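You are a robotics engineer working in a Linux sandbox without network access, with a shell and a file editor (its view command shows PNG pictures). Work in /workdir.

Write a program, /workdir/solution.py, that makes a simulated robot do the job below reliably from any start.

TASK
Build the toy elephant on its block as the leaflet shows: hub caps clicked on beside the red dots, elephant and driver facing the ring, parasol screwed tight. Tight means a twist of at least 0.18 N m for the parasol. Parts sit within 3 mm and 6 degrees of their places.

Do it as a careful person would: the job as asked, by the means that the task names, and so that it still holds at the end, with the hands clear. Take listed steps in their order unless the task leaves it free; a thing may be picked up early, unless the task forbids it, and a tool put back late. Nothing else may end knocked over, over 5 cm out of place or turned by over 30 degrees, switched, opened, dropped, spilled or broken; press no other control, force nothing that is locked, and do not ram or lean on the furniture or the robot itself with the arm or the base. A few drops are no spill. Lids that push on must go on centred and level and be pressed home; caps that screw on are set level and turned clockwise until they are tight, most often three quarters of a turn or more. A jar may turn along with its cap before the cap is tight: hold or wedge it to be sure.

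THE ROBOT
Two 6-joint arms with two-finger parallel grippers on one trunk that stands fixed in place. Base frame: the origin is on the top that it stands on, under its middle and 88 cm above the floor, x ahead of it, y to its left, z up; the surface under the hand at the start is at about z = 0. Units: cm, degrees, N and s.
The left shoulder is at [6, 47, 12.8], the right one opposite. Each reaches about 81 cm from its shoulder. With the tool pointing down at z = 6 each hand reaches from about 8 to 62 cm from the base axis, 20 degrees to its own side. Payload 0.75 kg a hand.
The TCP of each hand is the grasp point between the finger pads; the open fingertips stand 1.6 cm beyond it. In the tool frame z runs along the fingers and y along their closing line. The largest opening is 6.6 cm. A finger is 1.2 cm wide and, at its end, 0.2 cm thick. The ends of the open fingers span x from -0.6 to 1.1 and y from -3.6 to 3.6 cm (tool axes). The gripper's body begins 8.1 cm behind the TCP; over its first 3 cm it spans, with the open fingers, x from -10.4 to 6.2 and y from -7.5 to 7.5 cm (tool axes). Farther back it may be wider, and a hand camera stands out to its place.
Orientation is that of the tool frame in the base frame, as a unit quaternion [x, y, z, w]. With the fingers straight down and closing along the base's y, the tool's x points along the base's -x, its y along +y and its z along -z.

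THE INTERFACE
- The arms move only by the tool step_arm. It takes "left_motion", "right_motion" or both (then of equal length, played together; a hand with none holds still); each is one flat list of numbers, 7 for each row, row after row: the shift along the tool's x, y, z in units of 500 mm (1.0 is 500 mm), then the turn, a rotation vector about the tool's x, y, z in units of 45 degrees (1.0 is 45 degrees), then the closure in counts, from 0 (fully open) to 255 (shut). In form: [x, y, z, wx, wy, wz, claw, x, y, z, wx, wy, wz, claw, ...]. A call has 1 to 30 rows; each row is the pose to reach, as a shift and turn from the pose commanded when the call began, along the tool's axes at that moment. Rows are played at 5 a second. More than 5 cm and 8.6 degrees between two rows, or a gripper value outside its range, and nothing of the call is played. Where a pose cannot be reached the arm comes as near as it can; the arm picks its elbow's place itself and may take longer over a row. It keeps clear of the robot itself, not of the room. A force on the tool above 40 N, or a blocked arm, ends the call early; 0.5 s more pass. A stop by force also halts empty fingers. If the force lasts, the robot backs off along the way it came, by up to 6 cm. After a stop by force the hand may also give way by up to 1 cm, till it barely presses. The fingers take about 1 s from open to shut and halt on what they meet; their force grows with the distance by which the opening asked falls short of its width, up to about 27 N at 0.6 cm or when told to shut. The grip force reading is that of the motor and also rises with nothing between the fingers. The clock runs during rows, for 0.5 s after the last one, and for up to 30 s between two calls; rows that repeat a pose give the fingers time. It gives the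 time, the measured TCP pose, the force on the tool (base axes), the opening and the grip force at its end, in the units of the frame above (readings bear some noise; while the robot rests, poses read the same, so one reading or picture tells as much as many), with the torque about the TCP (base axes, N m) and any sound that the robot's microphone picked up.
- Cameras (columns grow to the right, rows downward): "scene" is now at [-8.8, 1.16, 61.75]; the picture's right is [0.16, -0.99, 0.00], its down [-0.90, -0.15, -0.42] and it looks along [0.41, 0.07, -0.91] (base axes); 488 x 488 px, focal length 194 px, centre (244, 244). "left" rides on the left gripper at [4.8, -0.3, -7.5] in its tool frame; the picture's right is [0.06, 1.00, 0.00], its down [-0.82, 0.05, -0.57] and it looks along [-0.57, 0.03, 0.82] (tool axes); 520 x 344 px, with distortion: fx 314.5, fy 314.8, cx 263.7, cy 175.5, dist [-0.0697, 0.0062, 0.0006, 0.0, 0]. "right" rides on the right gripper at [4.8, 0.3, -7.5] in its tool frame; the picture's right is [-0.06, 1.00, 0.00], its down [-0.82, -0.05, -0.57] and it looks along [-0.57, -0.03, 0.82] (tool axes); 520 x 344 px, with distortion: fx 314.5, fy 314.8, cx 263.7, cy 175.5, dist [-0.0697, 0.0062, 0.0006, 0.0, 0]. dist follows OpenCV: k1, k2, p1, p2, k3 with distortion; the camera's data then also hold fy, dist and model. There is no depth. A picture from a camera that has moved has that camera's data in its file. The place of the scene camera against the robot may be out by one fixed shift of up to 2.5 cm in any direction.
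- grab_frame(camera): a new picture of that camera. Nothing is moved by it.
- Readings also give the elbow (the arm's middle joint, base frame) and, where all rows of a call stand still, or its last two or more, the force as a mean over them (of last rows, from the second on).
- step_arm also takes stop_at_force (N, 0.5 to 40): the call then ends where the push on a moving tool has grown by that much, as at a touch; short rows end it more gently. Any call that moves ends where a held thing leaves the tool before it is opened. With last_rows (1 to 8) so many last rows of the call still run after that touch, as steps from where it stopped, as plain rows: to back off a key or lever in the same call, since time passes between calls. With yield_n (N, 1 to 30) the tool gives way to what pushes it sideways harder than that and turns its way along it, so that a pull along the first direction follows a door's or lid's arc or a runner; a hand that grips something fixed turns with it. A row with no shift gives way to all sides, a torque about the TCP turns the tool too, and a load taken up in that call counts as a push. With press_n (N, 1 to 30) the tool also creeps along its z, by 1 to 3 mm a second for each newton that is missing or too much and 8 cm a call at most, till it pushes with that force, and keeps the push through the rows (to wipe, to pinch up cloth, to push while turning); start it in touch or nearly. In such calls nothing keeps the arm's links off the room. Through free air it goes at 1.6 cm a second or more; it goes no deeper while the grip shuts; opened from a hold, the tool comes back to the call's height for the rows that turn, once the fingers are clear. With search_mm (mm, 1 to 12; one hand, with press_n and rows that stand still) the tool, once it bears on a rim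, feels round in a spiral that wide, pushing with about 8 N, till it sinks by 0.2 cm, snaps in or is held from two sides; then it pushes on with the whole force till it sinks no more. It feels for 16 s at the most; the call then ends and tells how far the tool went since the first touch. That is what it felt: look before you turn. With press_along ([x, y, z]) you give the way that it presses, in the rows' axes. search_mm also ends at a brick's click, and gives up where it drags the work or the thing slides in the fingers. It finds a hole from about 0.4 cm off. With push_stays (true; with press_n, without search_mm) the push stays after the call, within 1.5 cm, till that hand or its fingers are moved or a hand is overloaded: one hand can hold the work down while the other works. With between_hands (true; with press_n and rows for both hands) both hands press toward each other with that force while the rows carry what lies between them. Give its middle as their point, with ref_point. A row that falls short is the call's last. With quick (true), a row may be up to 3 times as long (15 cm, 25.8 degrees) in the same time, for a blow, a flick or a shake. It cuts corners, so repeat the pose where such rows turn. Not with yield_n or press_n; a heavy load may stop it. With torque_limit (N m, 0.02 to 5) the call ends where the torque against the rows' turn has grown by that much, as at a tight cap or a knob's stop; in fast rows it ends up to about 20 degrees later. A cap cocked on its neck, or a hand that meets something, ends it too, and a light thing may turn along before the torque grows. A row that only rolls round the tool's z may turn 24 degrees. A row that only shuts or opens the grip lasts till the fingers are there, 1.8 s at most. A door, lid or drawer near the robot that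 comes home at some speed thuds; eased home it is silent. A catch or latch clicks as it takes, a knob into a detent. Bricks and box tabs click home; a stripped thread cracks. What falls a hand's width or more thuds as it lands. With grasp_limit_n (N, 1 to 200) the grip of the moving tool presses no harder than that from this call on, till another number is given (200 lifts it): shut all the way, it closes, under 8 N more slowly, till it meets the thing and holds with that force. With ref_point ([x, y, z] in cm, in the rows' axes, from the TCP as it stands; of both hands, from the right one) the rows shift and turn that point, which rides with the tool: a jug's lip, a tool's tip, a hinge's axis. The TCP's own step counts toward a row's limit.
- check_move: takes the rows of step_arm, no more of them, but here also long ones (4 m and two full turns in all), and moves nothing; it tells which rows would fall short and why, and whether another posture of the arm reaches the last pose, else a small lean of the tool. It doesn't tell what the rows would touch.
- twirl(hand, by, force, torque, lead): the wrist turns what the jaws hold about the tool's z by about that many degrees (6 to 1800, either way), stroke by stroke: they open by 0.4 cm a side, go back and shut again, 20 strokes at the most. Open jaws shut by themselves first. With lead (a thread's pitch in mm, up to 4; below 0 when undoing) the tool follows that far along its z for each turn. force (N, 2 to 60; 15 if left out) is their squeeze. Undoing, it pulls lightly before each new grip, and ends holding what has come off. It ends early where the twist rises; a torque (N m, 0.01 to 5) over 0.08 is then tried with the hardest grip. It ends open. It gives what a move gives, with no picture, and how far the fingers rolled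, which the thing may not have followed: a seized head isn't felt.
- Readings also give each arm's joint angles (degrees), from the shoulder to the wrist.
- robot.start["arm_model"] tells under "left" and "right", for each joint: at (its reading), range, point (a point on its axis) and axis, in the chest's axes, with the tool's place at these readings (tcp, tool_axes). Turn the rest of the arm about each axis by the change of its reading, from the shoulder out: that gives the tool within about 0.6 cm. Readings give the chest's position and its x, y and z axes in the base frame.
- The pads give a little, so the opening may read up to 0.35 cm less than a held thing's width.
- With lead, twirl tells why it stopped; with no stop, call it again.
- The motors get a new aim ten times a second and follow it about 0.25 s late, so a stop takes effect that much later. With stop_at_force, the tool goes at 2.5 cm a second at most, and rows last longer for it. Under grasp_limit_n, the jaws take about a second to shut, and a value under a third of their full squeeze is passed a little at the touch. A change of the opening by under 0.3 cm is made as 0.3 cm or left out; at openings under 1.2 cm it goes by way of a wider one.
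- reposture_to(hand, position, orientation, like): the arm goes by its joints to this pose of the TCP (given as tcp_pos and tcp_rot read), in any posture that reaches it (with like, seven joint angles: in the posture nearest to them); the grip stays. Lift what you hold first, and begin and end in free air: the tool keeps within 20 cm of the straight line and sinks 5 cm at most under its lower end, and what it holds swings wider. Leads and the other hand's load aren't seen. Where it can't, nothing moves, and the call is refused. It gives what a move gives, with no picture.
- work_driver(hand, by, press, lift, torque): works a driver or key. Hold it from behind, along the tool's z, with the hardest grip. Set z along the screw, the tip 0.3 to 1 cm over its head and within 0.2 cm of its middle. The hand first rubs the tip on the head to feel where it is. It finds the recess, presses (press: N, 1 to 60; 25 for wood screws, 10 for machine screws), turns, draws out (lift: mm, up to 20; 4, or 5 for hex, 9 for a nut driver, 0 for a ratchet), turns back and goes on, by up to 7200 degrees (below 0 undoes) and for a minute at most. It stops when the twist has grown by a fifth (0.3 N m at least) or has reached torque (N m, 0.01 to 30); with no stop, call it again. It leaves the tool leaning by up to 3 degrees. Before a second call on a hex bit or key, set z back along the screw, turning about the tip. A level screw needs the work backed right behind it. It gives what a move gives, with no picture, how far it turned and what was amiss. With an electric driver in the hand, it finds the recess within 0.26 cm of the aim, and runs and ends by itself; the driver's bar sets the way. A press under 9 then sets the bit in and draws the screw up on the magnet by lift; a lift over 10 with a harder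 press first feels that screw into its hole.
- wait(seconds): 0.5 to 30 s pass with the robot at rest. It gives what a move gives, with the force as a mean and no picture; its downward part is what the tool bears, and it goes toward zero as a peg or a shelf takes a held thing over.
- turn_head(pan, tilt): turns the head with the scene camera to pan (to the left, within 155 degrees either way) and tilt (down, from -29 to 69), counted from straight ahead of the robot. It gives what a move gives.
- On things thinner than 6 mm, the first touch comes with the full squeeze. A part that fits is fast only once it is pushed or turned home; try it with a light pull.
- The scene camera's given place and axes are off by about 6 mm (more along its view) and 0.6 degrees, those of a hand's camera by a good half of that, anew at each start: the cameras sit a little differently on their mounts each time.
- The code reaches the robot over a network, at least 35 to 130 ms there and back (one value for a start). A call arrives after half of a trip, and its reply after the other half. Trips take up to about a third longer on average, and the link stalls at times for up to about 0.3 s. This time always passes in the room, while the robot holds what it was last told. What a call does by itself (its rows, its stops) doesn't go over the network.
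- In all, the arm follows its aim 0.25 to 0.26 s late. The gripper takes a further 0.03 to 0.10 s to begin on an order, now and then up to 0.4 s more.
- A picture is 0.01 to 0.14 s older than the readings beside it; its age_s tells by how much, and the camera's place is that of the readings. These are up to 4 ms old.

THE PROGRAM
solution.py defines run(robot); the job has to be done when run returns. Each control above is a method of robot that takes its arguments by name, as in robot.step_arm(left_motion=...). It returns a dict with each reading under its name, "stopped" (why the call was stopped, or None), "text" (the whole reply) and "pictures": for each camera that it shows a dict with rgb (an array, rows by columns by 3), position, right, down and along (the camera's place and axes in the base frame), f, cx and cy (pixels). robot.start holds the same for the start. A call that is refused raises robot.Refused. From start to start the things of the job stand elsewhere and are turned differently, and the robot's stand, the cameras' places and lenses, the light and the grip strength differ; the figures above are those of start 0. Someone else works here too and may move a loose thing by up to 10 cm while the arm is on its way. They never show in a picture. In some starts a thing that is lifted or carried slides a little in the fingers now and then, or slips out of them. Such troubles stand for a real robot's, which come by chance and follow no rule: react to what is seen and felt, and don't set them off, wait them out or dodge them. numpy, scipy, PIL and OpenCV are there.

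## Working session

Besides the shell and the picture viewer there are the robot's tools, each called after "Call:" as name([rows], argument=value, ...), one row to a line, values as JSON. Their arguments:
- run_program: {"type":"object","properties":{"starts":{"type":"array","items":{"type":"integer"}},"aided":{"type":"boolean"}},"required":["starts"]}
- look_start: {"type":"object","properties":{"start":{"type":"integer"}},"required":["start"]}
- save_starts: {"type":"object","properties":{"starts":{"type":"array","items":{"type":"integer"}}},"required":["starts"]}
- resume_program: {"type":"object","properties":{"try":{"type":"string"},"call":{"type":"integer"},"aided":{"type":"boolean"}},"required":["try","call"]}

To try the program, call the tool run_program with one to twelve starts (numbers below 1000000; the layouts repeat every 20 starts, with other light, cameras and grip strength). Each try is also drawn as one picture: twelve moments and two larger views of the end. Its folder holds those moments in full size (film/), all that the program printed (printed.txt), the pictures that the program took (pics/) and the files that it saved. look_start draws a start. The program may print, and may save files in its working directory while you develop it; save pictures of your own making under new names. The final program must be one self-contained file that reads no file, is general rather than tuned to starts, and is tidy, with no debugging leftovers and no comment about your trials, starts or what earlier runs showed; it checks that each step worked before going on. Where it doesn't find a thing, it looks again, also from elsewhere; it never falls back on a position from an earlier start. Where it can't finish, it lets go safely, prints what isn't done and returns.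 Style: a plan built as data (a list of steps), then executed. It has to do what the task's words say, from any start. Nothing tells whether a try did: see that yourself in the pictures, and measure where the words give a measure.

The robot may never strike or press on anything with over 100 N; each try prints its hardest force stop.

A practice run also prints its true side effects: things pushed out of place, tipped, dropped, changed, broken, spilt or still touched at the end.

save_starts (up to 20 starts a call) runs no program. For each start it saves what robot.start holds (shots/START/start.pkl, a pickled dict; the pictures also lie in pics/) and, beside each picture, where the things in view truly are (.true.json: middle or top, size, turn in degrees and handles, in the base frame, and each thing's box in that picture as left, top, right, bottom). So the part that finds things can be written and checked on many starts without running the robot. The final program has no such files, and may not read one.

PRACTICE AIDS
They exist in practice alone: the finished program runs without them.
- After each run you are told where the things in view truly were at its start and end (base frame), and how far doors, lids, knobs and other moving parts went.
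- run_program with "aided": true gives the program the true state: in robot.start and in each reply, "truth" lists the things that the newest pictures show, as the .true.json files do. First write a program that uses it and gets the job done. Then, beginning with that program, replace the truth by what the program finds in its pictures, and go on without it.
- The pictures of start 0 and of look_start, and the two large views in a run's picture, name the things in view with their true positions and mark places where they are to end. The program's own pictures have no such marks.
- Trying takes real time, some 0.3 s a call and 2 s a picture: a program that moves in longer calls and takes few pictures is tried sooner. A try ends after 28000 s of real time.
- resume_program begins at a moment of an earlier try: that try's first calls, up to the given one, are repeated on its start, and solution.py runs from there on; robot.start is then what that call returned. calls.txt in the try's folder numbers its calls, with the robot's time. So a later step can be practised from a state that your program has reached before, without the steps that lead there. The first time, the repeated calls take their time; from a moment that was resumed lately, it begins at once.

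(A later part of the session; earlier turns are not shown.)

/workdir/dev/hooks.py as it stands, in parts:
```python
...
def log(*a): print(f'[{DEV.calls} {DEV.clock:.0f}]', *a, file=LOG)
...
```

```bash
cd /workdir; cat > dev/chk.py <<'E'
"""chk.py runs..: sounds, troubles, twist and the last measures of dev runs"""
import sys,re,glob
for pat in sys.argv[1:]:
  for run in sorted(glob.glob(f'/workdir/runs/{pat}*')):
    L=open(run+'/log.txt').read()
    tw=[float(x) for x in re.findall(r'TWIST (\S+)',L)]
    ins={}
    for m in re.finditer(r'INSPECT ([a-z ]+) (\w+) \[(.*)\]',L): ins[m[1]]=[float(x) for x in m[3].split()]
    worst=[max(((v[k],n) for n,v in ins.items()),default=None) for k in range(3)]
    ev=[m[1]+':'+(m[3] or m[4] or m[5])[:46] for m in re.finditer(r"\[(\d+) \d+\] (REPLY \w+ None \{'heard': '(.*)'\}|TROUBLE (.*)|REPLY \w+ (stopped.*?:.{25}))",L)]
    print(run[14:],'twist',tw[-3:],len(tw),'worst',worst,ev)
E
python3 dev/chk.py 037 034
```

```text
037_start20 twist [0.17, 0.22, 0.38] 74 worst [(0.16, 'front wheel'), (0.17, 'parasol'), (0.94, 'elephant')] ['288:snap', '363:snap']
037_start24 twist [-0.03, 0.16, 0.49] 75 worst [(0.12, 'front wheel'), (0.16, 'parasol'), (2.15, 'driver')] ['260:snap', '323:snap']
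037_start27 twist [0.08, 0.14, 0.26] 74 worst [(0.13, 'front wheel'), (0.14, 'parasol'), (1.05, 'elephant')] ['234:snap', '283:snap']
037_start28 twist [0.08, 0.2, 0.24] 77 worst [(0.13, 'rear wheel'), (0.2, 'parasol'), (1.3, 'saddle')] ['234:snap', '282:snap', '397:the right hand cannot bring the driver there i']
037_start32 twist [0.03, 0.07, 0.37] 74 worst [(0.12, 'front wheel'), (0.15, 'parasol'), (2.37, 'driver')] ['246:snap', '305:snap']
037_start33 twist [0.04, 0.22, 0.47] 75 worst [(0.15, 'front wheel'), (0.18, 'parasol'), (1.85, 'driver')] ['266:snap', '319:snap']
037_start38 twist [0.1, 0.13, 0.29] 74 worst [(0.13, 'front wheel'), (0.15, 'parasol'), (1.04, 'elephant')] ['28:stopped in row 6 (left hand): the held thing l', '30:the left hand was stopped on its way', '38:the front axle is not where it was', '47:the front axle is not where it was', '267:snap', '320:snap']
037_start39 twist [0.26, 0.26, 0.3] 78 worst [(0.15, 'front wheel'), (0.16, 'seat'), (2.12, 'front wheel')] ['258:snap', '317:snap', '318:stopped in row 5 (right hand): the force on th']
034_start20 twist [] 0 worst [None, None, None] []
034_start28 twist [] 0 worst [(0.12, 'rear axle'), (0.06, 'front axle'), (1.73, 'front axle')] ['142:no hand finds a way to move the elephant', '155:no hand finds a way to move the elephant', '167:no hand finds a way to move the elephant', '179:no hand finds a way to move the elephant', '190:no hand finds a way to move the elephant']
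034_start29 twist [0.07, 0.07, 0.28] 74 worst [(0.21, 'rear cap'), (0.23, 'saddle'), (1.49, 'driver')] ['231:snap', '283:snap', '286:pop', '400:stopped in row 7 (left hand): the held thing l', '402:the seat has left the fingers']
034_start30 twist [0.13, 0.07, 0.21] 63 worst [(0.14, 'rear cap'), (0.18, 'parasol'), (2.22, 'driver')] ['235:snap', '295:snap']
034_start34 twist [-0.11, 0.07, 0.49] 75 worst [(0.12, 'rear cap'), (0.17, 'parasol'), (2.11, 'front cap')] ['264:snap', '326:snap']
034_start35 twist [0.16, 0.16, 0.23] 60 worst [(0.17, 'parasol'), (0.17, 'parasol'), (0.89, 'rear wheel')] ['278:snap', '339:snap', '385:the saddle is not where it was']
034_start36 twist [0.05, 0.08, 0.35] 74 worst [(0.18, 'front wheel'), (0.16, 'parasol'), (0.99, 'elephant')] ['253:snap', '322:snap']
034_start37 twist [0.09, 0.12, 0.42] 74 worst [(0.17, 'front wheel'), (0.22, 'seat'), (1.16, 'front wheel')] ['254:snap', '330:snap', '345:the elephant is not where it was']
```

```bash
cd /workdir && ls runs | tail -30 && cat src/k_builder.py
```

```text
029_start18
029_start7
030_start2
031_start40
031_start45
031_start46
031_start47
031_start49
031_start50
031_start51
031_start57
032_start0
033_start0
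034_start20
034_start28
034_start29
034_start30
034_start34
034_start35
034_start36
034_start37
036_start29
037_start20
037_start24
037_start27
037_start28
037_start32
037_start33
037_start38
037_start39
# ---------------------------------------------------------------- fitting the parts

# A part goes to `seat` on `base`, the last `travel` cm along `way` (both in the base's frame); `tip` enters first.
# The fingers need `gap` more room than the part there. With `backed`, the other hand holds the base against the
# push. Once let go, the part may stand `proud` by so much; `finish` tells how it is made fast. A `keyed` part looks
# nearly round but goes on only the right way round.
Step = namedtuple("Step", "part base seat way travel tip gap backed proud finish keyed",
                  defaults=[0.0, False, 0.25, None, False])
Misfit = namedtuple("Misfit", "left aside turned")
CART_PLAY = spread_of((0.06, 0.06, 0.01), (0.1, 0.1, 0.7))
HOVER, NEARLY = 0.9, 0.3
FINGERTIPS = np.array(list(product((-0.15, 0.85), (-0.15, 0.15), [1.6])))
TIGHT = 0.21  # N m over what it takes to turn the parasol while it runs freely


class Fitter(Handler):
    """Puts parts in their places."""

    def __init__(self, robot, plan):
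        super().__init__(robot)
        self.steps = {step.part: step for step in plan}

    def is_on(self, step):
        part = self.scene[step.part]
        return part.found and part.parent is self.scene[step.base]

    def base_pose(self, step):
        """Where a step's base is, or will be once it is fitted and pushed home itself."""
        below = self.steps.get(step.base)
        if below and not self.is_on(below):
            return self.seat_pose(below)
        return shift(self.misfit(below).left * self.way_in(below) if step.backed else 0) @ self.scene[step.base].pose

    def seat_pose(self, step, left=0.0):
        return self.base_pose(step) @ shift(-step.way * left) @ step.seat

    def way_in(self, step):
        return self.base_pose(step)[:3, :3] @ step.way

    def way_out(self, step):
        return -(step.travel + HOVER) * self.way_in(step)

    def misfit(self, step, point=(0, 0, 0)):
        """How far a part has yet to go, how a point of it lies off that line, and by how much it is turned."""
        part, seat = self.scene[step.part], self.scene[step.base].pose @ step.seat
        pose = max((inv(seat) @ part.pose @ turned for turned in look_alikes(part)), key=np.trace)
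        off, way = apply(pose, point) - point, step.way @ step.seat[:3, :3]
        aside = seat[:3, :3] @ (off - way * (off @ way))
        return Misfit(-off @ way, aside, norm(twist_of(pose)[3:5 + bool(part.kind.spins)]))

    def place_costs(self, step):
        return self.costs_at(self.scene[step.part], self.seat_pose(step, NEARLY), self.way_out(step), step.gap)

    def clear_way(self, part, pose, way, gap, stays=None):
        """Moves aside what hinders the hand that takes a part to or from a pose."""
        scene = self.scene
        loose = [thing for thing in scene.things.values() if thing.found and thing.parent is None
                 and thing.name not in STEADY and thing not in (part, stays)]
        hold = best_hold(part, self.costs_at(part, pose, way, gap, list(chain(*map(scene.family, loose)))))
        if hold.cost == np.inf:
            raise Trouble(f"no hand reaches the {part.name} or its place")
        plain = best_hold(part, self.costs_at(part, pose, way, gap))
        hold = plain if plain.cost < hold.cost + 2 else hold
        tool = pose @ hold.turned @ hold.grip.pose
        tools = np.array([shift(way * share) @ tool for share in np.linspace(0, 1, 16)])
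        middles, radii = hold.hand.balls(hold.hand.joints_to(tools), hold.grip.width + PICK_GAP, (part, inv(hold.grip.pose)))
        for thing in loose:
            bodies = [(member.shape, member.pose) for member in scene.family(thing) if member is not part]
            if room_among(bodies, middles, radii, 1).min() < 0.25:
                if thing.name in FIXTURES:
                    self.slide_aside(thing, middles, radii)
                else:
                    self.relay(thing, self.place_costs(self.steps[thing.name]))

    def withdraw(self, hand, step):
        """Tries the held part with a light pull and, if it comes, draws it off its base; tells whether it came."""
        before = self.misfit(step).left
        hand.glide(shift(-1.1 * self.way_in(step)) @ hand.tool.pose, 0.15)
        self.scene.loosen(self.scene["cart"], CART_PLAY * 4)
        self.watch(hand)
        left = self.misfit(step).left
        if left < before + 0.7:
            return False
        self.scene.heard("pop")
        if left < step.travel + HOVER:
            hand.glide(shift(self.way_out(step) + left * self.way_in(step)) @ hand.tool.pose, 0.2)
        return True

    def fetch(self, step):
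        """Takes a part in a grip with which it can be fitted, and with its way free; gives the hand."""
        part = self.scene[step.part]
        self.clear_way(part, self.seat_pose(step, NEARLY), self.way_out(step), step.gap)
        place_costs = self.place_costs(step)
        if self.is_on(step):
            pick_costs = self.costs_at(part, part.pose, self.way_out(step), step.gap)
            return self.grasp(part, best_hold(part, pick_costs, place_costs))
        if step.keyed:
            self.eyes.study(part)
        if best_hold(part, self.costs_at(part, part.pose)).cost == np.inf:
            self.clear_way(part, part.pose, LIFT, PICK_GAP, stays=part.parent)
        hold = best_hold(part, self.costs_at(part, part.pose), place_costs)
        if hold.cost > best_hold(part, place_costs).cost + 6:
            self.relay(part, place_costs, unless=hold.cost - 5)
            hold = best_hold(part, self.costs_at(part, part.pose), place_costs)
        return self.pick(part, hold)

    def brace(self, hand, step):
        """Sets a hand's shut fingertips behind a fitted axle's hub; gives a function that pushes there."""
        axle, way = self.scene[step.part], self.way_in(step)
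        grid = np.array(list(product(range(-40, 41, 20), range(30, 71, 10), range(-90, 91, 45))))
        turns = [rz(heading(way) + aside) @ ry(-lean) @ DOWN @ rz(spin) for aside, lean, spin in grid]

        def tool(turned, left):
            reach = FINGERTIPS @ (way @ turned[:3, :3])
            touch = FINGERTIPS[reach > reach.max() - 0.05].mean(0)
            return shift(apply(self.seat_pose(step, left), (0, 0, -0.5))) @ turned @ shift(-touch)

        joints = hand.joints_to(np.array([[tool(turned, left) for turned in turns] for left in (0, 0.6, 4)]))
        room = np.min([hand.clearance(joints[0], 0, but=list(self.scene.things.values()), most=4) - 2,
                       2.5 * hand.clearance(joints[0], 0, but=[axle], alone=True),
                       2.5 * hand.clearance(joints[1], 0, alone=True),
                       hand.clearance(joints[2], FULL_OPENING, most=1.5)], 0)
        costs = hand.awkwardness(joints).max(0) + abs(grid - (0, 50, 0)) @ (0.08, 0.04, 0.02)
        costs += np.where(room > 0.3, 4 * np.maximum(1.5 - room, 0), np.inf)
        if costs.min() == np.inf:
            raise Trouble(f"the {hand.side} hand cannot get behind the {axle.name}")
        turned = turns[costs.argmin()]
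        self.scene.loosen(axle, spread_of((0.02, 0.02, 0.5), 0.2))
        hand.travel_to(hand.joints_to(tool(turned, max(self.misfit(step).left, 0) + 4)), opening=FULL_OPENING)
        self.see(hand, axle)
        nearer = np.array([tool(turned, self.misfit(step).left + gap) for gap in (4, 2.8, 2, 1.2)])
        rooms = hand.clearance(hand.joints_to(nearer), most=1.0, alone=True)
        hand.settle(nearer[np.count_nonzero(np.minimum.accumulate(rooms[1:]) > 0.6)], within=0.2)
        self.see(hand, axle)
        hand.grip(0)
        hand.settle(tool(turned, self.misfit(step).left + 0.8), within=0.2)
        hand.glide(tool(turned, -0.1), 0.12, free=False, force=way * 2)
        depth = (tool(turned, 0) - hand.tool.pose)[:3, 3] @ way
        if depth > 0.6:
            raise Trouble(f"the {axle.name} does not go home")
        if hand.error_at(tool(turned, depth), FINGERTIPS[0])[0] > 0.25:
            hand.settle(tool(turned, depth + 0.4), within=0.15, pace=0.15)

        def back(force):
            hand.glide(tool(turned, depth), 0.12, free=False, force=way * force)
            self.scene.loosen(self.scene["cart"], CART_PLAY * 4)

        back(4)
        spin = rz(heading((inv(step.seat) @ axle.local)[:, 0]))
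        self.scene.reset(axle, axle.parent, step.seat @ spin, spread_about((0, 0, 3.7), spread_of(0.04, (0.6, 0.6, 0))))
        return back

    def unbrace(self, hand, step):
        hand.relax()
        hand.glide(shift(-2.5 * self.way_in(step)) @ hand.tool.pose, 0.25)
        hand.grip(FULL_OPENING)
        self.scene.loosen(self.scene["cart"], CART_PLAY)
        self.eyes.look(hand)

    def mate(self, hand, step):
        """Brings the held part to its place and pushes it on."""
        part, base = hand.held, self.scene[step.base]
        turned = self.best_turn(hand, self.seat_pose(step, NEARLY), self.way_out(step))
        back, observer, aside = None, None, np.zeros(3)

        def tool(left):
            return shift(aside) @ self.seat_pose(step, left) @ turned @ inv(part.local)

        def line_up(left, within, pace):
            hand.settle(tool(left), apply(part.local @ inv(turned), step.tip), within, pace)
            self.watch(hand, observer)

        def push(left, force=0.0):
            hand.glide(tool(max(left, -0.15)), 0.12, free=False, force=self.way_in(step) * force)
            self.scene.loosen(self.scene["cart"], CART_PLAY)
            self.watch(hand, observer)
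            return self.misfit(step).left

        def enter(offsets):
            """Pushes the tip in; if it butts on the rim, slides it to these offsets round the spot."""
            aside[:] = 0
            line_up(step.travel + 0.3, 0.08, 0.15)
            if norm(self.misfit(step, step.tip).aside) > 0.15:
                line_up(step.travel + 0.3, 0.08, 0.15)
            stall = push(step.travel - 0.6)
            if stall < step.travel - 0.25:
                return True
            middle = -self.misfit(step, step.tip).aside
            for offset in offsets:
                aside[:] = middle + self.seat_pose(step)[:3, :2] @ offset
                if push(stall - 0.45) < stall - 0.27:
                    aside[:] = self.misfit(step, step.tip).aside
                    return True
            return False

        self.scene.heard("snap")
        hand.travel_to(hand.joints_to(shift(0, 0, 1.5) @ tool(step.travel + HOVER)), 1.2)
        self.watch(hand)
        if step.backed:
            back = self.brace(hand.other, self.steps[step.base])
            self.watch(hand)
        line_up(step.travel + 0.8, 0.2, 0.3)
        for size in (0.2 * step.backed, 0.2, 0.33):
            if enter([(0, 0), *size * circle(int(32 * size))] if size else []):
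                break
            if step.travel < 1.6 and not step.backed and not observer:
                entry = apply(self.seat_pose(step, step.travel), step.tip)
                observer = self.eyes.go_and_see(entry, 19, 35, unit(entry - hand.camera.pose[:3, 3]), [part, base])
        else:
            raise Trouble(f"the {part.name} does not go in")
        for left in np.arange(step.travel - 4.8, -4.4, -4.2):
            push(left)
        if step.finish == "click" and not self.scene.heard("snap"):
            for force in (6, 10, 14, 17, 20):
                back(force + 4)
                push(self.misfit(step).left - 0.1, force)
                if self.scene.heard("snap"):
                    return
            back(0)
            if self.withdraw(hand, step):
                raise Trouble(f"the {part.name} does not click on")

    def plan_strokes(self, part):
        """The hold, and the arc from there in degrees, with which a hand best turns a part clockwise."""
        grips, turns, options = grips_of(part), look_alikes(part), []
        for hand, costs in self.costs_at(part, part.pose, Z, 1.2).items():
            for count in range(2, 11, 2):
                worst = np.max([np.roll(costs, k, 1) for k in range(count + 1)], 0)
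                totals = worst + 2 * np.array([[grip.cost] for grip in grips]) + 24 / count
                grip, first = np.unravel_index(totals.argmin(), totals.shape)
                options.append((Hold(totals.min(), hand, grips[grip], turns[first]), 10 * count))
        return min(options, key=lambda option: option[0].cost)

    def screw(self, step):
        """Turns a part that stands on its thread, stroke by stroke, until it is tight."""
        part = self.scene[step.part]
        hold, arc = self.plan_strokes(part)
        hand, spin, twists = hold.hand, rz(heading(part.local[:, 0])) @ hold.turned, []

        def stroke(*span):
            seat = self.seat_pose(step, self.misfit(step).left) @ spin
            return hand.joints_to(np.array([seat @ rz(-angle) @ hold.grip.pose for angle in range(*span)]))

        def turn_on(angle):
            """Turns by 20 degrees, and tells how much harder that went than the free run."""
            if not hand.follow(stroke(angle + 2, angle + 21, 2), 0.6, free=False, force=-3 * Z):
                raise Trouble(f"the {hand.side} hand was stopped as it turned the {part.name}")
            axis = hand.tool.pose[:3, 2]
            twists.append(hand.torque @ axis / axis[2])
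            return twists[-1] - (np.median(twists) if len(twists) > 8 else min(*twists, 0.2))

        self.approach(part, hold)
        for _ in range(2200 // arc):
            hand.settle(hand.pose_at(stroke(1)[0]), within=0.12)
            hand.grip(0)
            if abs(hand.opening - hold.grip.width) > 0.45:
                raise Trouble(f"the fingers missed the {part.name}")
            tight = any(turn_on(angle) > TIGHT and self.misfit(step).left < 0.22 for angle in range(0, arc, 20))
            hand.relax()
            hand.grip(FULL_OPENING)
            self.scene.loosen(self.scene["cart"], CART_PLAY)
            self.scene.loosen(part, spread_of((0.02, 0.02, 0.06), (0.3, 0.3, 0)))
            if tight:
                return hand.glide(hand.tool.pose @ shift(0, 0, -STAND_OFF), 0.25)
            hand.follow(stroke(arc, -1, -2))
            self.see(hand, part)
        raise Trouble(f"the {part.name} does not get tight")
```

```bash
cd /workdir && cat src/l_builder.py src/m_plan.py
```

```text
# ---------------------------------------------------------------- carrying out a plan

TRIES = 5


class Builder(Fitter):
    """Works through the steps in their order, checks each, and makes good what goes wrong."""

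    def __init__(self, robot, plan):
        super().__init__(robot, plan)
        self.done = set()

    def sits(self, step, proud=0.25):
        left, aside, turned = self.misfit(step)
        return self.is_on(step) and left < proud and norm(aside) < 0.3 and turned < 6

    def inspect(self, step):
        """Looks at a fitted part from its side; one that is gone counts as lost."""
        part = self.scene[step.part]
        hand = self.eyes.go_and_see(part.middle, 17 + part.shape.radius, 45, self.way_in(step), self.scene.family(part))
        self.scene.loosen(part, spread_of((0.03, 0.03, 0.1), (0.5, 0.5, 2)))
        part.confirmed = not hand or self.eyes.look(hand, {part: SLIDE}).get(part) is not False
        if not part.confirmed:
            self.done -= {member.name for member in self.scene.family(part)}
            self.scene.forget(part)

    def take_stock(self):
        """Looks again at all that is in doubt; gives the next step, if there is one."""
        if self.scene.heard("pop"):
            self.done -= {name for name, step in self.steps.items() if step.finish == "click"}
            raise Trouble("something was heard to come loose")
        self.eyes.survey()
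        for step in self.steps.values():
            if self.is_on(step) and not self.scene[step.part].confirmed:
                self.inspect(step)
                if not self.is_on(step):
                    self.eyes.survey()
        return next((step for step in self.steps.values() if step.part not in self.done), None)

    def leave(self, hand, step):
        """Lets go of a part that holds on its base."""
        if step.finish == "click":
            self.done.add(step.part)
        self.let_go(hand, self.scene[step.base])

    def carry_out(self, step):
        part, was_on = self.scene[step.part], self.is_on(step)
        if step.finish == "click" or not self.sits(step, step.proud):
            hand = self.fetch(step)
            loose = not was_on or self.withdraw(hand, step)
            if loose:
                self.mate(hand, step)
            self.leave(hand, step)
            if loose and step.backed:
                self.unbrace(hand.other, self.steps[step.base])
            self.scene.loosen(part, spread_of(0.08, 1))
            if not self.eyes.look(hand, {part: SLIDE}).get(part) or not self.sits(step, step.proud):
                self.inspect(step)
            if not self.sits(step, step.proud) and step.part not in self.done:
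                raise Trouble(f"the {part.name} does not sit in its place")
        if step.finish == "screw":
            self.screw(step)
        self.done.add(step.part)
        for hand in self.hands:
            hand.mishaps.clear()

    def note_loss(self, hand):
        """Takes a thing that has left the fingers to be on its base, back where it came from, or lost."""
        scene, thing = self.scene, hand.held
        step, nest = self.steps[thing.name], NESTS.get(thing.name)
        hand.held, thing.confirmed = None, False
        for pose in (thing.last_seen, thing.pose):
            scene.reset(thing, None, pose, SLIDE)
            left, aside, _ = self.misfit(step)
            left *= self.way_in(step)[2] > -0.9
            if norm(aside) < 0.6 and left < step.travel:
                return scene.reset(thing, scene[step.base], shift(-step.way * left) @ step.seat, spread_of(0.15, 2))
            if nest and norm((pose - scene[nest[0]].pose @ nest[1])[:2, 3]) < 2.5:
                return scene.reset(thing, scene[nest[0]], nest[1], 4 * spread_of(*nest[2:]))
        scene.forget(thing)

    def free_hands(self):
        """Gets both hands empty and out of the work."""
        for hand in self.hands:
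            if hand.held and hand.held.name in FIXTURES:
                self.let_go(hand)
            if hand.holds():
                step = self.steps[hand.held.name]
                left, aside, _ = self.misfit(step, step.tip)
                if left < step.travel + HOVER / 2 and norm(aside) < 1.5 and not self.withdraw(hand, step):
                    self.leave(hand, step)
            if hand.held and not hand.holds():
                self.note_loss(hand)
        for hand in sorted(self.hands, key=Hand.holds):
            if hand.held:
                self.set_aside(hand)
            hand.retreat()

    def doubt(self, step):
        """Marks a part and its fixture to be looked at again, and the hands' postures to be avoided."""
        for hand in self.hands:
            hand.mishaps.append(hand.joints)
        part = self.scene[step.part]
        part.confirmed = False
        if part.parent in map(self.scene.__getitem__, FIXTURES):
            part.parent.confirmed = False

    def look_over(self):
        """Tells whether all the parts are still there."""
        for step in self.steps.values():
            if self.is_on(step):
                self.inspect(step)
        return len(self.done) == len(self.steps)

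    def build(self):
        """Tells what is not done in the end."""
        step, setbacks = None, Counter()
        for hand in self.hands:
            hand.take_aim(PARKED, like=np.insert(PARKED, 2, 0).tolist())
        while max(setbacks.values(), default=0) < TRIES:
            try:
                self.free_hands()
                step = self.take_stock()
                if step:
                    self.carry_out(step)
                elif self.look_over():
                    break
            except Trouble as trouble:
                print(f"Setback: {trouble}.")
                setbacks[step and step.part] += 1
                if step:
                    self.doubt(step)
        with suppress(Trouble):
            self.free_hands()
        return [name for name, step in self.steps.items() if name not in self.done or not self.sits(step, 0.3)]


# ---------------------------------------------------------------- the plan

PLAN = [
    *(Step(f"{end} axle", "cart", shift(4.42 * sign, 3.7, -1.35) @ rx(90), -Y, 8.35, (0, 0, 8.87), gap=-0.4, proud=0.8)
      for end, sign in ENDS.items()),
    *(Step(f"{end} wheel", f"{end} axle", shift(0, 0, 7.42), -Z, 1.95, (0, 0, -0.5), backed=True, proud=0.4)
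      for end in ENDS),
    *(Step(f"{end} cap", f"{end} axle", shift(0, 0, 7.97), -Z, 0.9, (0, 0, 0), backed=True, finish="click")
      for end in ENDS),
    Step("elephant", "cart", shift(0.19, 0, 0), -Z, 0.5, (0, 0, -0.5)),
    Step("saddle", "elephant", shift(0, 0, 7.83), -Z, 1.52, (0, 0, 0)),
    Step("seat", "elephant", shift(0, 0, 8.1), -Z, 1.25, (0, 0, 0)),
    Step("driver", "elephant", shift(-4.83, 0, 8.4), -Z, 0.68, (0, 0, 0), keyed=True),
    Step("parasol", "elephant", shift(0, 0, 8.45), -Z, 0.91, (0, 0, 0), proud=0.58, finish="screw"),
]


def run(robot):
    undone = Builder(robot, PLAN).build()
    print(f"Not done: {', '.join(undone)}." if undone else "The toy elephant is built.")
```

```bash
cd /workdir && cat dev/hooks.py | head -120; for r in 034_start30 034_start35 034_start29 037_start27 037_start28 037_start38 037_start39 037_start20; do echo == $r; grep TWIST runs/$r/log.txt | awk '{printf "%s ", $0; print ""}' | head -2; done
```

```text
# ======== development hooks (never part of the final program)
import pickle, time, os, sys, traceback
np.set_printoptions(precision=2, suppress=True, linewidth=200)
LOG = open('log.txt', 'w', buffering=1)
def log(*a): print(f'[{DEV.calls} {DEV.clock:.0f}]', *a, file=LOG)
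class DEV:
    calls = 0; clock = 0; looks = 0; job = None; cpu = 0
class Spy:
    def __init__(s, robot): s.r = robot; s.start = robot.start; s.Refused = robot.Refused
    def __getattr__(s, k):
        def f(**kw):
            r = getattr(s.r, k)(**kw); DEV.calls += 1; DEV.clock = r.get('clock', DEV.clock)
            known = ('stopped','text','clock','pictures','chest position','chest axes','head pan, tilt','truth','taken','stops so far')
            odd = {a: b for a, b in r.items() if a not in known and 'joints allow' not in a and not a.split('_', 1)[-1] in ('tcp_pos','tcp_rot','ft_force','torque','opening','grip_force','joint angles','elbow','mean force','mean torque')}
            if r.get('stopped') or odd: log('REPLY', k, r.get('stopped'), odd)
            if k == 'grab_frame': DEV.frame = r['pictures'][kw['camera']]
            return r
        return f
def freeze(scene):
    idx = {id(n): i for i, n in enumerate(scene.nodes)}
    enc = lambda v: ('@node', idx[id(v)]) if isinstance(v, Node) else v
    skip = ('kind', 'shape', 'fit', 'slot', 'robot', 'scene', 'linkage', 'tool', 'camera', 'reply')
    d = lambda o: {k: enc(v) for k, v in vars(o).items() if k not in skip}
    return dict(cov=scene.cov.copy(), nodes=[d(n) for n in scene.nodes], hands={s: d(h) for s, h in scene.hands.items()})
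def thaw(scene, st):
    dec = lambda v: scene.nodes[v[1]] if isinstance(v, tuple) and len(v) == 2 and isinstance(v[0], str) and v[0] == '@node' else v
    scene.cov = st['cov'].copy()
    for o, d in [*zip(scene.nodes, st['nodes']), *((scene.hands[s], st['hands'][s]) for s in SIDES)]:
        for k, v in d.items(): setattr(o, k, dec(v))
def wrap_method(cls, name, after=None, before=None):
    f = getattr(cls, name)
    def g(self, *a, **k):
        b = before(self, *a, **k) if before else None
        r = f(self, *a, **k)
        if after: after(self, r, b, *a, **k)
        return r
    setattr(cls, name, g)
def _look_before(self, hand, slacks=None, **k):
    return pickle.dumps(freeze(self.scene)), {t.name: v for t, v in (slacks or {}).items()}, time.process_time()
def _look_after(self, seen, b, hand, slacks=None, **k):
    os.makedirs('looks', exist_ok=True)
    pickle.dump(dict(side=hand.side, before=b[0], slacks=b[1], after=freeze(self.scene), frame=DEV.frame), open(f'looks/{DEV.calls}.pkl', 'wb'))
    log('look', hand.side, ' '.join(f"{t.name.replace(' ','_')}:{t.fit.share:.2f}/{t.fit.points}{'' if v else '?' if v is None else '!'}" for t, v in seen.items()), 'cpu %.1f' % (time.process_time() - b[2]))
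wrap_method(Eyes, 'look', _look_after, _look_before)
def _search_after(self, r, b, camera, picture, thing, near=None):
    log('search', camera.name, thing.name, r, *((thing.middle, 'up', thing.pose[2, :3], 'share %.2f' % thing.fit.share) if r else ()))
    os.makedirs('looks', exist_ok=True)
    pickle.dump(dict(side=camera.name, before=b, thing=thing.name, after=freeze(self), frame=DEV.frame), open(f'looks/{DEV.calls}_{thing.name.replace(" ","_")}.pkl', 'wb'))
wrap_method(Scene, 'search', _search_after, lambda self, *a, **k: pickle.dumps(freeze(self)))
_trouble_init = Trouble.__init__
def _ti(self, *a): _trouble_init(self, *a); log('TROUBLE', *a)
Trouble.__init__ = _ti
== 034_start30
[546 1067] move right rows/pace 0.6 err [ 0.05 -0.08  0.03] at [38.12 -1.83 20.72] F [13.9 14.8  7.2] op 4.66 TWIST -0.07 Mz 0.15 
[547 1069] move right rows/pace 0.6 err [ 0.05 -0.09  0.06] at [38.05 -1.81 20.74] F [13.4 14.3  7.6] op 4.66 TWIST -0.07 Mz 0.06 
== 034_start35
[548 984] move right rows/pace 0.6 err [-0.03 -0.11 -0.11] at [37.9  -2.25 20.62] F [15.7 18.   7.9] op 4.65 TWIST 0.00 Mz 0.12 
[549 986] move right rows/pace 0.6 err [-0.01 -0.09 -0.11] at [37.9  -2.23 20.61] F [-1.5 -3.9 -0.3] op 4.65 TWIST -0.05 Mz 0.05 
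== 034_start29
[568 1014] move right rows/pace 0.6 err [-0.   -0.01  0.11] at [22.39 -6.97 20.83] F [ 7.6 13.9  3.4] op 4.68 TWIST 0.04 Mz 0.11 
[569 1016] move right rows/pace 0.6 err [ 0.03 -0.01  0.1 ] at [22.46 -6.95 20.82] F [ 8.3 14.8  4.3] op 4.68 TWIST 0.03 Mz 0.09 
== 037_start27
[504 929] move left rows/pace 0.6 err [-0.02  0.09  0.06] at [33.04  2.71 20.75] F [  9.9 -19.    8.7] op 4.61 TWIST 0.06 Mz 0.09 
[505 931] move left rows/pace 0.6 err [-0.03  0.17  0.08] at [33.    2.75 20.78] F [-3.   2.7 -7.5] op 4.61 TWIST 0.01 Mz 0.02 
== 037_start28
[500 952] move left rows/pace 0.6 err [ 0.11  0.04 -0.05] at [33.08  2.92 20.61] F [ 13.2 -22.4  10.5] op 4.63 TWIST 0.04 Mz 0.08 
[501 954] move left rows/pace 0.6 err [ 0.1   0.12 -0.05] at [33.04  2.98 20.61] F [ 12.8 -22.3   8.9] op 4.63 TWIST 0.08 Mz 0.11 
== 037_start38
[498 907] move left rows/pace 0.6 err [ 0.    0.1  -0.06] at [28.34  2.86 20.63] F [  7.6 -16.2   6.7] op 4.61 TWIST 0.02 Mz 0.04 
[499 910] move left rows/pace 0.6 err [ 0.06  0.2  -0.04] at [28.36  2.94 20.65] F [-7.5 13.  -1.5] op 4.61 TWIST 0.00 Mz 0.05 
== 037_start39
[564 1065] move right rows/pace 0.6 err [-0.06 -0.03  0.09] at [27.68 -1.9  20.8 ] F [11.4 20.   8.2] op 4.66 TWIST 0.03 Mz 0.08 
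[565 1068] move right rows/pace 0.6 err [-0.05 -0.07  0.1 ] at [27.73 -1.95 20.81] F [ 7.  11.6  3.2] op 4.66 TWIST 0.04 Mz 0.07 
== 037_start20
[538 1048] move left rows/pace 0.6 err [0.18 0.08 0.04] at [22.89  2.85 20.71] F [-5.4 12.5  0.1] op 4.63 TWIST -0.03 Mz 0.08 
[539 1051] move left rows/pace 0.6 err [0.19 0.06 0.02] at [22.86  2.84 20.69] F [-5.9 12.3  0.5] op 4.63 TWIST -0.01 Mz 0.11 
```

```bash
cd /workdir && cat src/g_hand.py
```

```text
# ---------------------------------------------------------------- moving a hand

FULL_OPENING, STAND_OFF = 6.6, 4.0
PARKED = np.array([0, -25, 100, 0, 105, 0.0])
STIFFNESS = np.array([300, 470, 640, 120, 150, 25])  # of the joints, in N cm for a degree
SWAY = spread_of(0.08, 0.2)
JITTER = spread_of(0.008, 0.04)
# Balls round the gripper's body in the tool's frame: x, y, z and radius.
HAND_BALLS = np.array([*((0, y, -8.8, 2.9) for y in (-5.6, -2.8, 0, 2.8, 5.6)), (5.2, 0, -8.4, 1.9),
                       (-4.5, 0, -11.5, 3.0), (-8.4, 0, -12.0, 3.8), (0, 0, -13, 4.0), (0, 0, -17, 4.0),
                       (0, 0, -21, 4.8)])
# The robot keeps its grippers out of upright capsules round its mast and its arms' feet: x, y, top and radius.
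KEEP_OUT = [(0, 0, 12, 5.6), (7.3, 47, 3.7, 11.5), (7.3, -47, 3.7, 11.5)]


class Trouble(Exception):
    """Something did not go as it should."""


@lru_cache(maxsize=64)
def finger_balls(opening):
    """Small balls along the edges of both fingers."""
    rings = finger_solids(opening)[0].vertices.reshape(-1, 4, 3)
    tip, root = rings[[0, 1], 2:], rings[[7, 2], 2:]
    shares = np.linspace(0, 1, 16) * np.linspace(0.4, 1, 16)
    rails = tip + (root - tip) * shares[:, None, None, None]
    points = np.concatenate([rails, rails.mean(1, keepdims=True)], 1).reshape(-1, 3)
    balls = np.vstack([np.c_[points, 0.03 * (1.6 - points[:, 2])],
                       *((x, opening / 2 + 1.7, -5.6, 1.5) for x in (-1.5, 1.5))])
    return np.vstack([balls, balls * (1, -1, 1, 1)])


@lru_cache(maxsize=64)
def shape_balls(shape):
    """Balls strewn evenly over a shape."""
    size = shape.radius / 6
    _, first = np.unique(np.round(shape.skin[0] / size), axis=0, return_index=True)
    return np.c_[shape.skin[0][first], np.full(len(first), 0.1)]


def room_among(bodies, middles, radii, most):
    """The room between each ball and the nearest of these (shape, pose) pairs, up to `most`."""
    radii = np.broadcast_to(radii, middles.shape[:-1])
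    room = np.full(radii.shape, float(most))
    low, high = middles.reshape(-1, 3).min(0), middles.reshape(-1, 3).max(0)
    for shape, pose in bodies:
        middle = apply(pose, shape.middle)
        if norm(middle - np.clip(middle, low, high)) < shape.radius + most + 5:
            points = apply(inv(pose), middles)
            near = norm(np.maximum(abs(points - shape.middle) - shape.half, 0), axis=-1) - radii < room
            distances = shape.tree.query(points[near], distance_upper_bound=most + 5, eps=0.1)[0]
            room[near] = np.minimum(room[near], distances - radii[near])
    return room


class Hand:
    """One arm with its gripper and camera."""

    def __init__(self, robot, scene, side):
        self.robot, self.scene, self.side = robot, scene, side
        self.linkage = scene.add(Linkage(side), np.diag([1.0, 1.0, 1.0, 2.2, 2.2, 2.2]) ** 2)
        self.tool = scene.add(Node(parent=self.linkage), SWAY)
        mount = inv(self.read_pose(robot.start)) @ Picture(robot.start["pictures"][side]).read_pose
        self.camera = scene.add(Camera(side, mount, self.tool), spread_of((0.2, 0.2, 0.35), 0.25))
        self.linkage.joints = joints_for(side, self.read_pose(robot.start))
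        self.take_reading(robot.start)
        self.aim, self.claw, self.held, self.width = self.joints, 0, None, 0
        self.mishaps = []
        # Friction leaves each joint this far from its aim after it has moved down, and after it has moved up.
        self.lag = np.array([(0.12, 2.0, 0.75, 0.15, 0.18, 0.17), (-0.1, 0.08, -0.02, -0.14, -0.19, -0.17)])
        scene.hands[side] = self

    @property
    def joints(self):
        return self.linkage.joints

    @property
    def fingers(self):
        return shape_of(finger_solids, self.opening)

    @property
    def other(self):
        return self.scene.hands[SIDES[1 - SIDES.index(self.side)]]

    def read_pose(self, reply):
        pose = shift(reply[f"{self.side}_tcp_pos"])
        pose[:3, :3] = Rotation.from_quat(reply[f"{self.side}_tcp_rot"]).as_matrix()
        return pose

    def take_reading(self, reply):
        self.opening = reply[f"{self.side}_opening"]
        self.force, self.torque = np.array(reply[f"{self.side}_ft_force"]), np.array(reply[f"{self.side}_torque"])
        self.take_pose(self.read_pose(reply))

    def take_pose(self, read_pose):
        joints = joints_for(self.side, read_pose)
        self.scene.fade(self.tool, np.exp(-norm(joints - self.joints) / 120), SWAY)
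        self.scene.loosen(self.tool, JITTER)
        self.linkage.joints = joints
        self.linkage.correct(0)

    def joints_to(self, pose):
        """The joint readings at which the tool truly has this pose, or these poses."""
        return joints_for(self.side, pose @ inv(self.tool.local)) - self.linkage.offsets

    def pose_at(self, joints):
        return tool_pose(self.side, joints + self.linkage.offsets) @ self.tool.local

    def call(self, method, **arguments):
        try:
            reply = getattr(self.robot, method)(**arguments)
        except self.robot.Refused as refusal:
            raise Trouble(f"the robot refused a move: {refusal}") from None
        for hand in self.scene.hands.values():
            hand.take_reading(reply)
        self.reply = reply
        self.scene.sounds += str(reply.get("heard", ""))
        return reply

    def play(self, aims, **options):
        """Plays one row for each set of joint aims; tells whether the arm went through with them."""
        aims = np.vstack([spaced(self.side, np.array([self.aim, aims[0]]), 1.0, ease=False)[1:-1], aims])
        for first in range(0, len(aims), 30):
            poses = inv(tool_pose(self.side, self.aim)) @ tool_pose(self.side, aims[first:first + 30])
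            rows = [(*twist_of(pose) / np.repeat([50, 45], 3), self.claw) for pose in poses]
            reply = self.call("step_arm", **{f"{self.side}_motion": np.ravel(rows).tolist()}, **options)
            self.aim = aims[first:first + 30][-1]
            if reply["stopped"] or any("reach" in key for key in reply):
                for hand in (self, self.other):
                    hand.take_aim(hand.joints)
                self.reply = reply
                return False
        return True

    def friction(self, joints):
        """The middle and the half width of the band in which the joints come to rest about their aims."""
        reach = norm((tool_pose(self.side, joints) @ (0, 0, -13, 1))[..., :2] - SHOULDER[self.side][:2], axis=-1)
        scale = 1 + np.multiply.outer(reach / 37 - 1, (0, 1, 0, 0, 0, 0))
        return scale * self.lag.mean(0), scale * (self.lag[0] - self.lag[1]) / 2

    def take_aim(self, joints, **options):
        """Makes the arm's aim known, by sending it to these joint readings."""
        self.aim = joints - self.friction(joints)[0]
        pose = tool_pose(self.side, self.aim)
        try:
            self.call("reposture_to", hand=self.side, position=pose[:3, 3].tolist(),
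                      orientation=Rotation.from_matrix(pose[:3, :3]).as_quat().tolist(), **options)
        except Trouble:
            self.aim = self.joints

    def relax(self):
        """Stops pushing."""
        aim = self.joints - self.friction(self.joints)[0]
        self.play(spaced(self.side, np.array([self.aim, aim]), 0.3)[1:])

    def follow(self, path, pace=1.0, free=True, force=np.zeros(3), **options):
        """Moves through joint readings, each joint aimed ahead by its friction and by its share of a force."""
        path = spaced(self.side, np.vstack([self.joints, path]), pace)
        ahead = np.minimum(np.arange(1, len(path)) + 1, len(path) - 1)
        ways = np.tanh((path[ahead] - path[np.maximum(ahead - 4, 0)]) / (0.04, 0.04, 0.06, 0.12, 0.12, 0.12))
        torques = force @ self.pose_at(path[-1])[:3, :3] @ np.degrees(jacobian(self.side, path[-1])[:3])
        middle, half = self.friction(path)
        rests = path - middle + torques / STIFFNESS
        aims = rests + half * np.vstack([ways[0], ways])
        done = self.play([*aims, aims[-1], *([aims[-1], rests[-1]] if free else [])], **options)
        if done and free:
            misses = np.clip(self.joints - path[-1], -0.5, 0.5) * (abs(ways[-1]) > 0.9)
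            self.lag += misses * np.where([ways[-1] < 0, ways[-1] > 0], 0.35, 0.12)
        return done

    def line_to(self, pose, start=None):
        """Joint readings along a straight way to a pose."""
        start = self.tool.pose if start is None else start
        step = twist_of(inv(start) @ pose)
        count = int(max(norm(step[:3]) / 0.5, norm(step[3:]) / 3)) + 1
        return self.joints_to(np.array([start @ nudge(step * (k + 1) / count) for k in range(count)]))

    def glide(self, pose, pace=0.3, **options):
        path = self.line_to(pose)
        if joint_room(path).min() < 0:
            raise Trouble(f"the {self.side} hand cannot reach there")
        return self.follow(path, pace, **options)

    def error_at(self, pose, point):
        """How far a point of the tool, in cm, and the tool's axes, in degrees, are from a pose."""
        off = inv(self.tool.pose) @ pose
        return norm(apply(off, point) - point), norm(twist_of(off)[3:])

    def settle(self, pose, point=np.zeros(3), within=0.1, pace=0.3):
        """Goes straight to a pose and corrects until the readings agree."""
        for _ in range(4):
            distance, angle = self.error_at(pose, point)
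            if distance < within and angle < 0.4 + 4 * within:
                break
            if not self.glide(pose, pace):
                raise Trouble(f"the {self.side} hand met something")
        if self.error_at(pose, point)[0] > 0.8:
            raise Trouble(f"the {self.side} hand does not get to its goal")

    def grip(self, opening, limit=200):
        self.claw = int(round(255 * (1 - np.clip(opening / FULL_OPENING, 0, 1))))
        self.play([self.aim] * 3, grasp_limit_n=limit)

    # ------------------------------------------------------------ keeping clear

    def balls(self, joints, opening, load):
        """Balls round the arm and its load at many joint readings: their middles, and their radii."""
        links = link_poses(self.side, joints + self.linkage.offsets)
        tools = links[-1] @ self.tool.local
        balls = [HAND_BALLS, finger_balls(round(opening, 1))]
        if load:
            carried = shape_balls(load[0].shape)
            balls.append(np.c_[apply(load[1], carried[:, :3]), carried[:, 3]])
        balls = np.vstack(balls)
        middles = balls[:, :3] @ np.swapaxes(tools[:, :3, :3], 1, 2) + tools[:, None, :3, 3]
        elbow, wrist = links[2][:, None, :3, 3], links[4][:, None, :3, 3]
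        forearm = elbow + (wrist - elbow) * np.linspace(0, 0.85, 6)[:, None]
        return np.concatenate([middles, forearm], 1), np.r_[balls[:, 3], np.full(6, 4.8)]

    def holds(self):
        return self.held is not None and abs(self.opening - self.width) < 0.5

    def load(self):
        return (self.held, self.held.local) if self.held else None

    def clearance(self, joints, opening=None, load=None, but=(), most=3.0, alone=False):
        """The room between the arm and all else at many joint readings; up to `most`, and negative out of reach."""
        joints = np.atleast_2d(joints)
        reached = joint_room(joints) >= 0
        middles, radii = self.balls(np.where(reached[:, None], joints, PARKED),
                                    self.opening if opening is None else opening, load)
        bodies = self.scene.obstacles([*but, self.held])
        room = np.minimum(middles[..., 2] - radii, room_among(bodies, middles, radii, most))
        gripper = slice(len(HAND_BALLS) + len(finger_balls(0)))
        for *top, radius in KEEP_OUT:
            off = np.maximum(middles[:, gripper] - top, (-np.inf, -np.inf, 0))
            room[:, gripper] = np.minimum(room[:, gripper], norm(off, axis=-1) - radii[gripper] - radius)
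        if not alone:
            others, other_radii = self.other.balls(self.other.joints[None], self.other.opening, None)
            for large in (other_radii > 1, other_radii <= 1):
                distances, nearest = cKDTree(others[0, large]).query(middles, k=[1, 2, 3], distance_upper_bound=15)
                gaps = (distances - np.r_[other_radii[large], 0][nearest]).min(2) - radii
                room = np.minimum(room, gaps - 1.0)
        return np.where(reached, room.min(1), -9)

    def awkwardness(self, joints):
        """The cost of postures: it grows near the joints' ends, near full stretch, and where things went wrong."""
        room = np.nan_to_num(np.minimum(joints - JOINT_RANGE[:, 0], JOINT_RANGE[:, 1] - joints), nan=-1)
        cost = (np.maximum(1 - room / (6, 10, 36, 20, 18, 20), 0) ** 2 * (3, 3, 6, 3, 3, 3)).sum(-1)
        cost += 3 * sum(travel(joints, mishap) < 15 for mishap in self.mishaps)
        return np.where((room > (1, 3, 6, 3, 3, 3)).all(-1), cost, np.inf)

    def route(self, goal, margin=1.5):
        """A way through free air to these joint readings, as a list of such readings."""
        stops = [np.clip(self.joints, *JOINT_RANGE.T), goal, PARKED]
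        for end in stops[:2]:
            pose = self.pose_at(end)
            inward = unit((SHOULDER[self.side] - pose[:3, 3]) * (1, 1, 0))
            ways = [*(Z * up + inward * back for up, back in ((4, 0), (9, 1), (15, 4), (22, 9), (5, 7), (12, 14))),
                    -5 * pose[:3, 2], -11 * pose[:3, 2]]
            stops += list(self.joints_to(np.array([shift(way) @ pose for way in ways])))
            stops += [end + (0, -lift, 0, 0, 0, 0) for lift in (12, 30)]
        stops = np.array(stops)
        rooms = self.clearance(stops, load=self.load())
        usable = [k for k in range(len(stops)) if k < 2 or rooms[k] > margin]
        queue, reached = [(0.0, 0.0, [0])], set()
        while queue:
            _, length, way = heapq.heappop(queue)
            if way[-1] in reached or (len(way) > 1 and not self.is_clear(stops, rooms, way[-2:], margin)):
                continue
            if way[-1] == 1:
                return stops[way[1:]]
            reached.add(way[-1])
            for k in usable:
                if k not in reached:
                    total = length + travel(stops[way[-1]], stops[k]) + 5
                    heapq.heappush(queue, (total + travel(stops[k], goal), total, way + [k]))
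        raise Trouble(f"the {self.side} hand finds no free way")

    def is_clear(self, stops, rooms, leg, margin):
        """Whether a leg keeps the margin, or near its ends at least the room that they have."""
        path = spaced(self.side, stops[leg], 0.3, ease=False)
        needed = np.full(len(path), float(margin))
        for end, steps in zip(leg, (np.arange(len(path)), np.arange(len(path))[::-1])):
            needed = np.minimum(needed, min(rooms[end] - 0.05, 0.7 * rooms[end]) + 0.12 * steps)
        return all((self.clearance(path[k::4], load=self.load(), most=margin + 0.1) >= needed[k::4]).all()
                   for k in (2, 0, 1, 3) if k < len(path))

    def travel_to(self, joints, margin=1.5, opening=None):
        if opening and opening < self.opening - 0.3:
            self.grip(opening)
        if not self.follow(self.route(joints, margin), 0.75 if self.held else 1.0):
            raise Trouble(f"the {self.side} hand was stopped on its way")
        if opening and opening > self.opening + 0.3:
            self.grip(opening)

    def park(self):
        if abs(self.joints - PARKED).max() > 5:
            self.travel_to(PARKED)

    def retreat(self):
        """Opens the empty fingers and backs them out from wherever they are."""
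        opening = self.widest_opening(self.tool.pose, self.opening, 0.4, [])
        if 0.3 < self.opening < opening - 0.3:
            self.grip(opening)
        back = self.tool.pose @ shift(0, 0, -STAND_OFF)
        here, there = self.clearance(self.joints_to(np.array([self.tool.pose, back])), most=1.5)
        if there > here + 0.1:
            with suppress(Trouble):
                self.glide(back, 0.25)
        self.park()

    def widest_opening(self, pose, width, least, but):
        """The widest opening round a part with which the fingers keep clear at a pose."""
        gaps = np.array([least, 0.8, 1.2, 1.8, 2.6, 3.8, 6])
        openings = np.minimum(width + gaps, FULL_OPENING)
        rooms = np.array([self.clearance(self.joints_to(pose), wide, but=but, alone=True)[0] for wide in openings])
        clear = rooms > np.clip(rooms[0] - 0.04, np.where(gaps > 1.5, 0.25, -np.inf), 0.4)
        return openings[np.logical_and.accumulate(clear).sum() - 1]


def travel(joints, others):
    return norm((joints - others) * (1, 1, 0.8, 0.4, 0.4, 0.25), axis=-1)


def spaced(side, path, pace, ease=True):
    """A path of joint angles cut into rows; at pace 1 a row goes 3.2 cm or 6 degrees at the most."""
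    counts = abs(np.diff(path, axis=0)).max(1).astype(int) + 1
    fine = np.vstack([path[:1], *(np.linspace(a, b, n + 1)[1:] for a, b, n in zip(path, path[1:], counts))])
    poses = tool_pose(side, fine)
    lengths = np.maximum(norm(np.diff(poses[:, :3, 3], axis=0), axis=1) / 3.2,
                         np.degrees(norm(np.diff(poses[:, :3, :3], axis=0), axis=(1, 2))) / np.sqrt(2) / 6)
    run = np.r_[0, np.cumsum(lengths + 1e-9)] / pace
    speeds = np.ones(int(run[-1]) + 1 + 2 * ease)
    if ease:
        speeds = np.minimum(speeds, 0.34 * np.minimum(np.arange(len(speeds)) + 1, len(speeds) - np.arange(len(speeds))))
    marks = np.r_[0, np.cumsum(speeds)] / speeds.sum() * run[-1]
    return np.column_stack([np.interp(marks, run, column) for column in fine.T])
```

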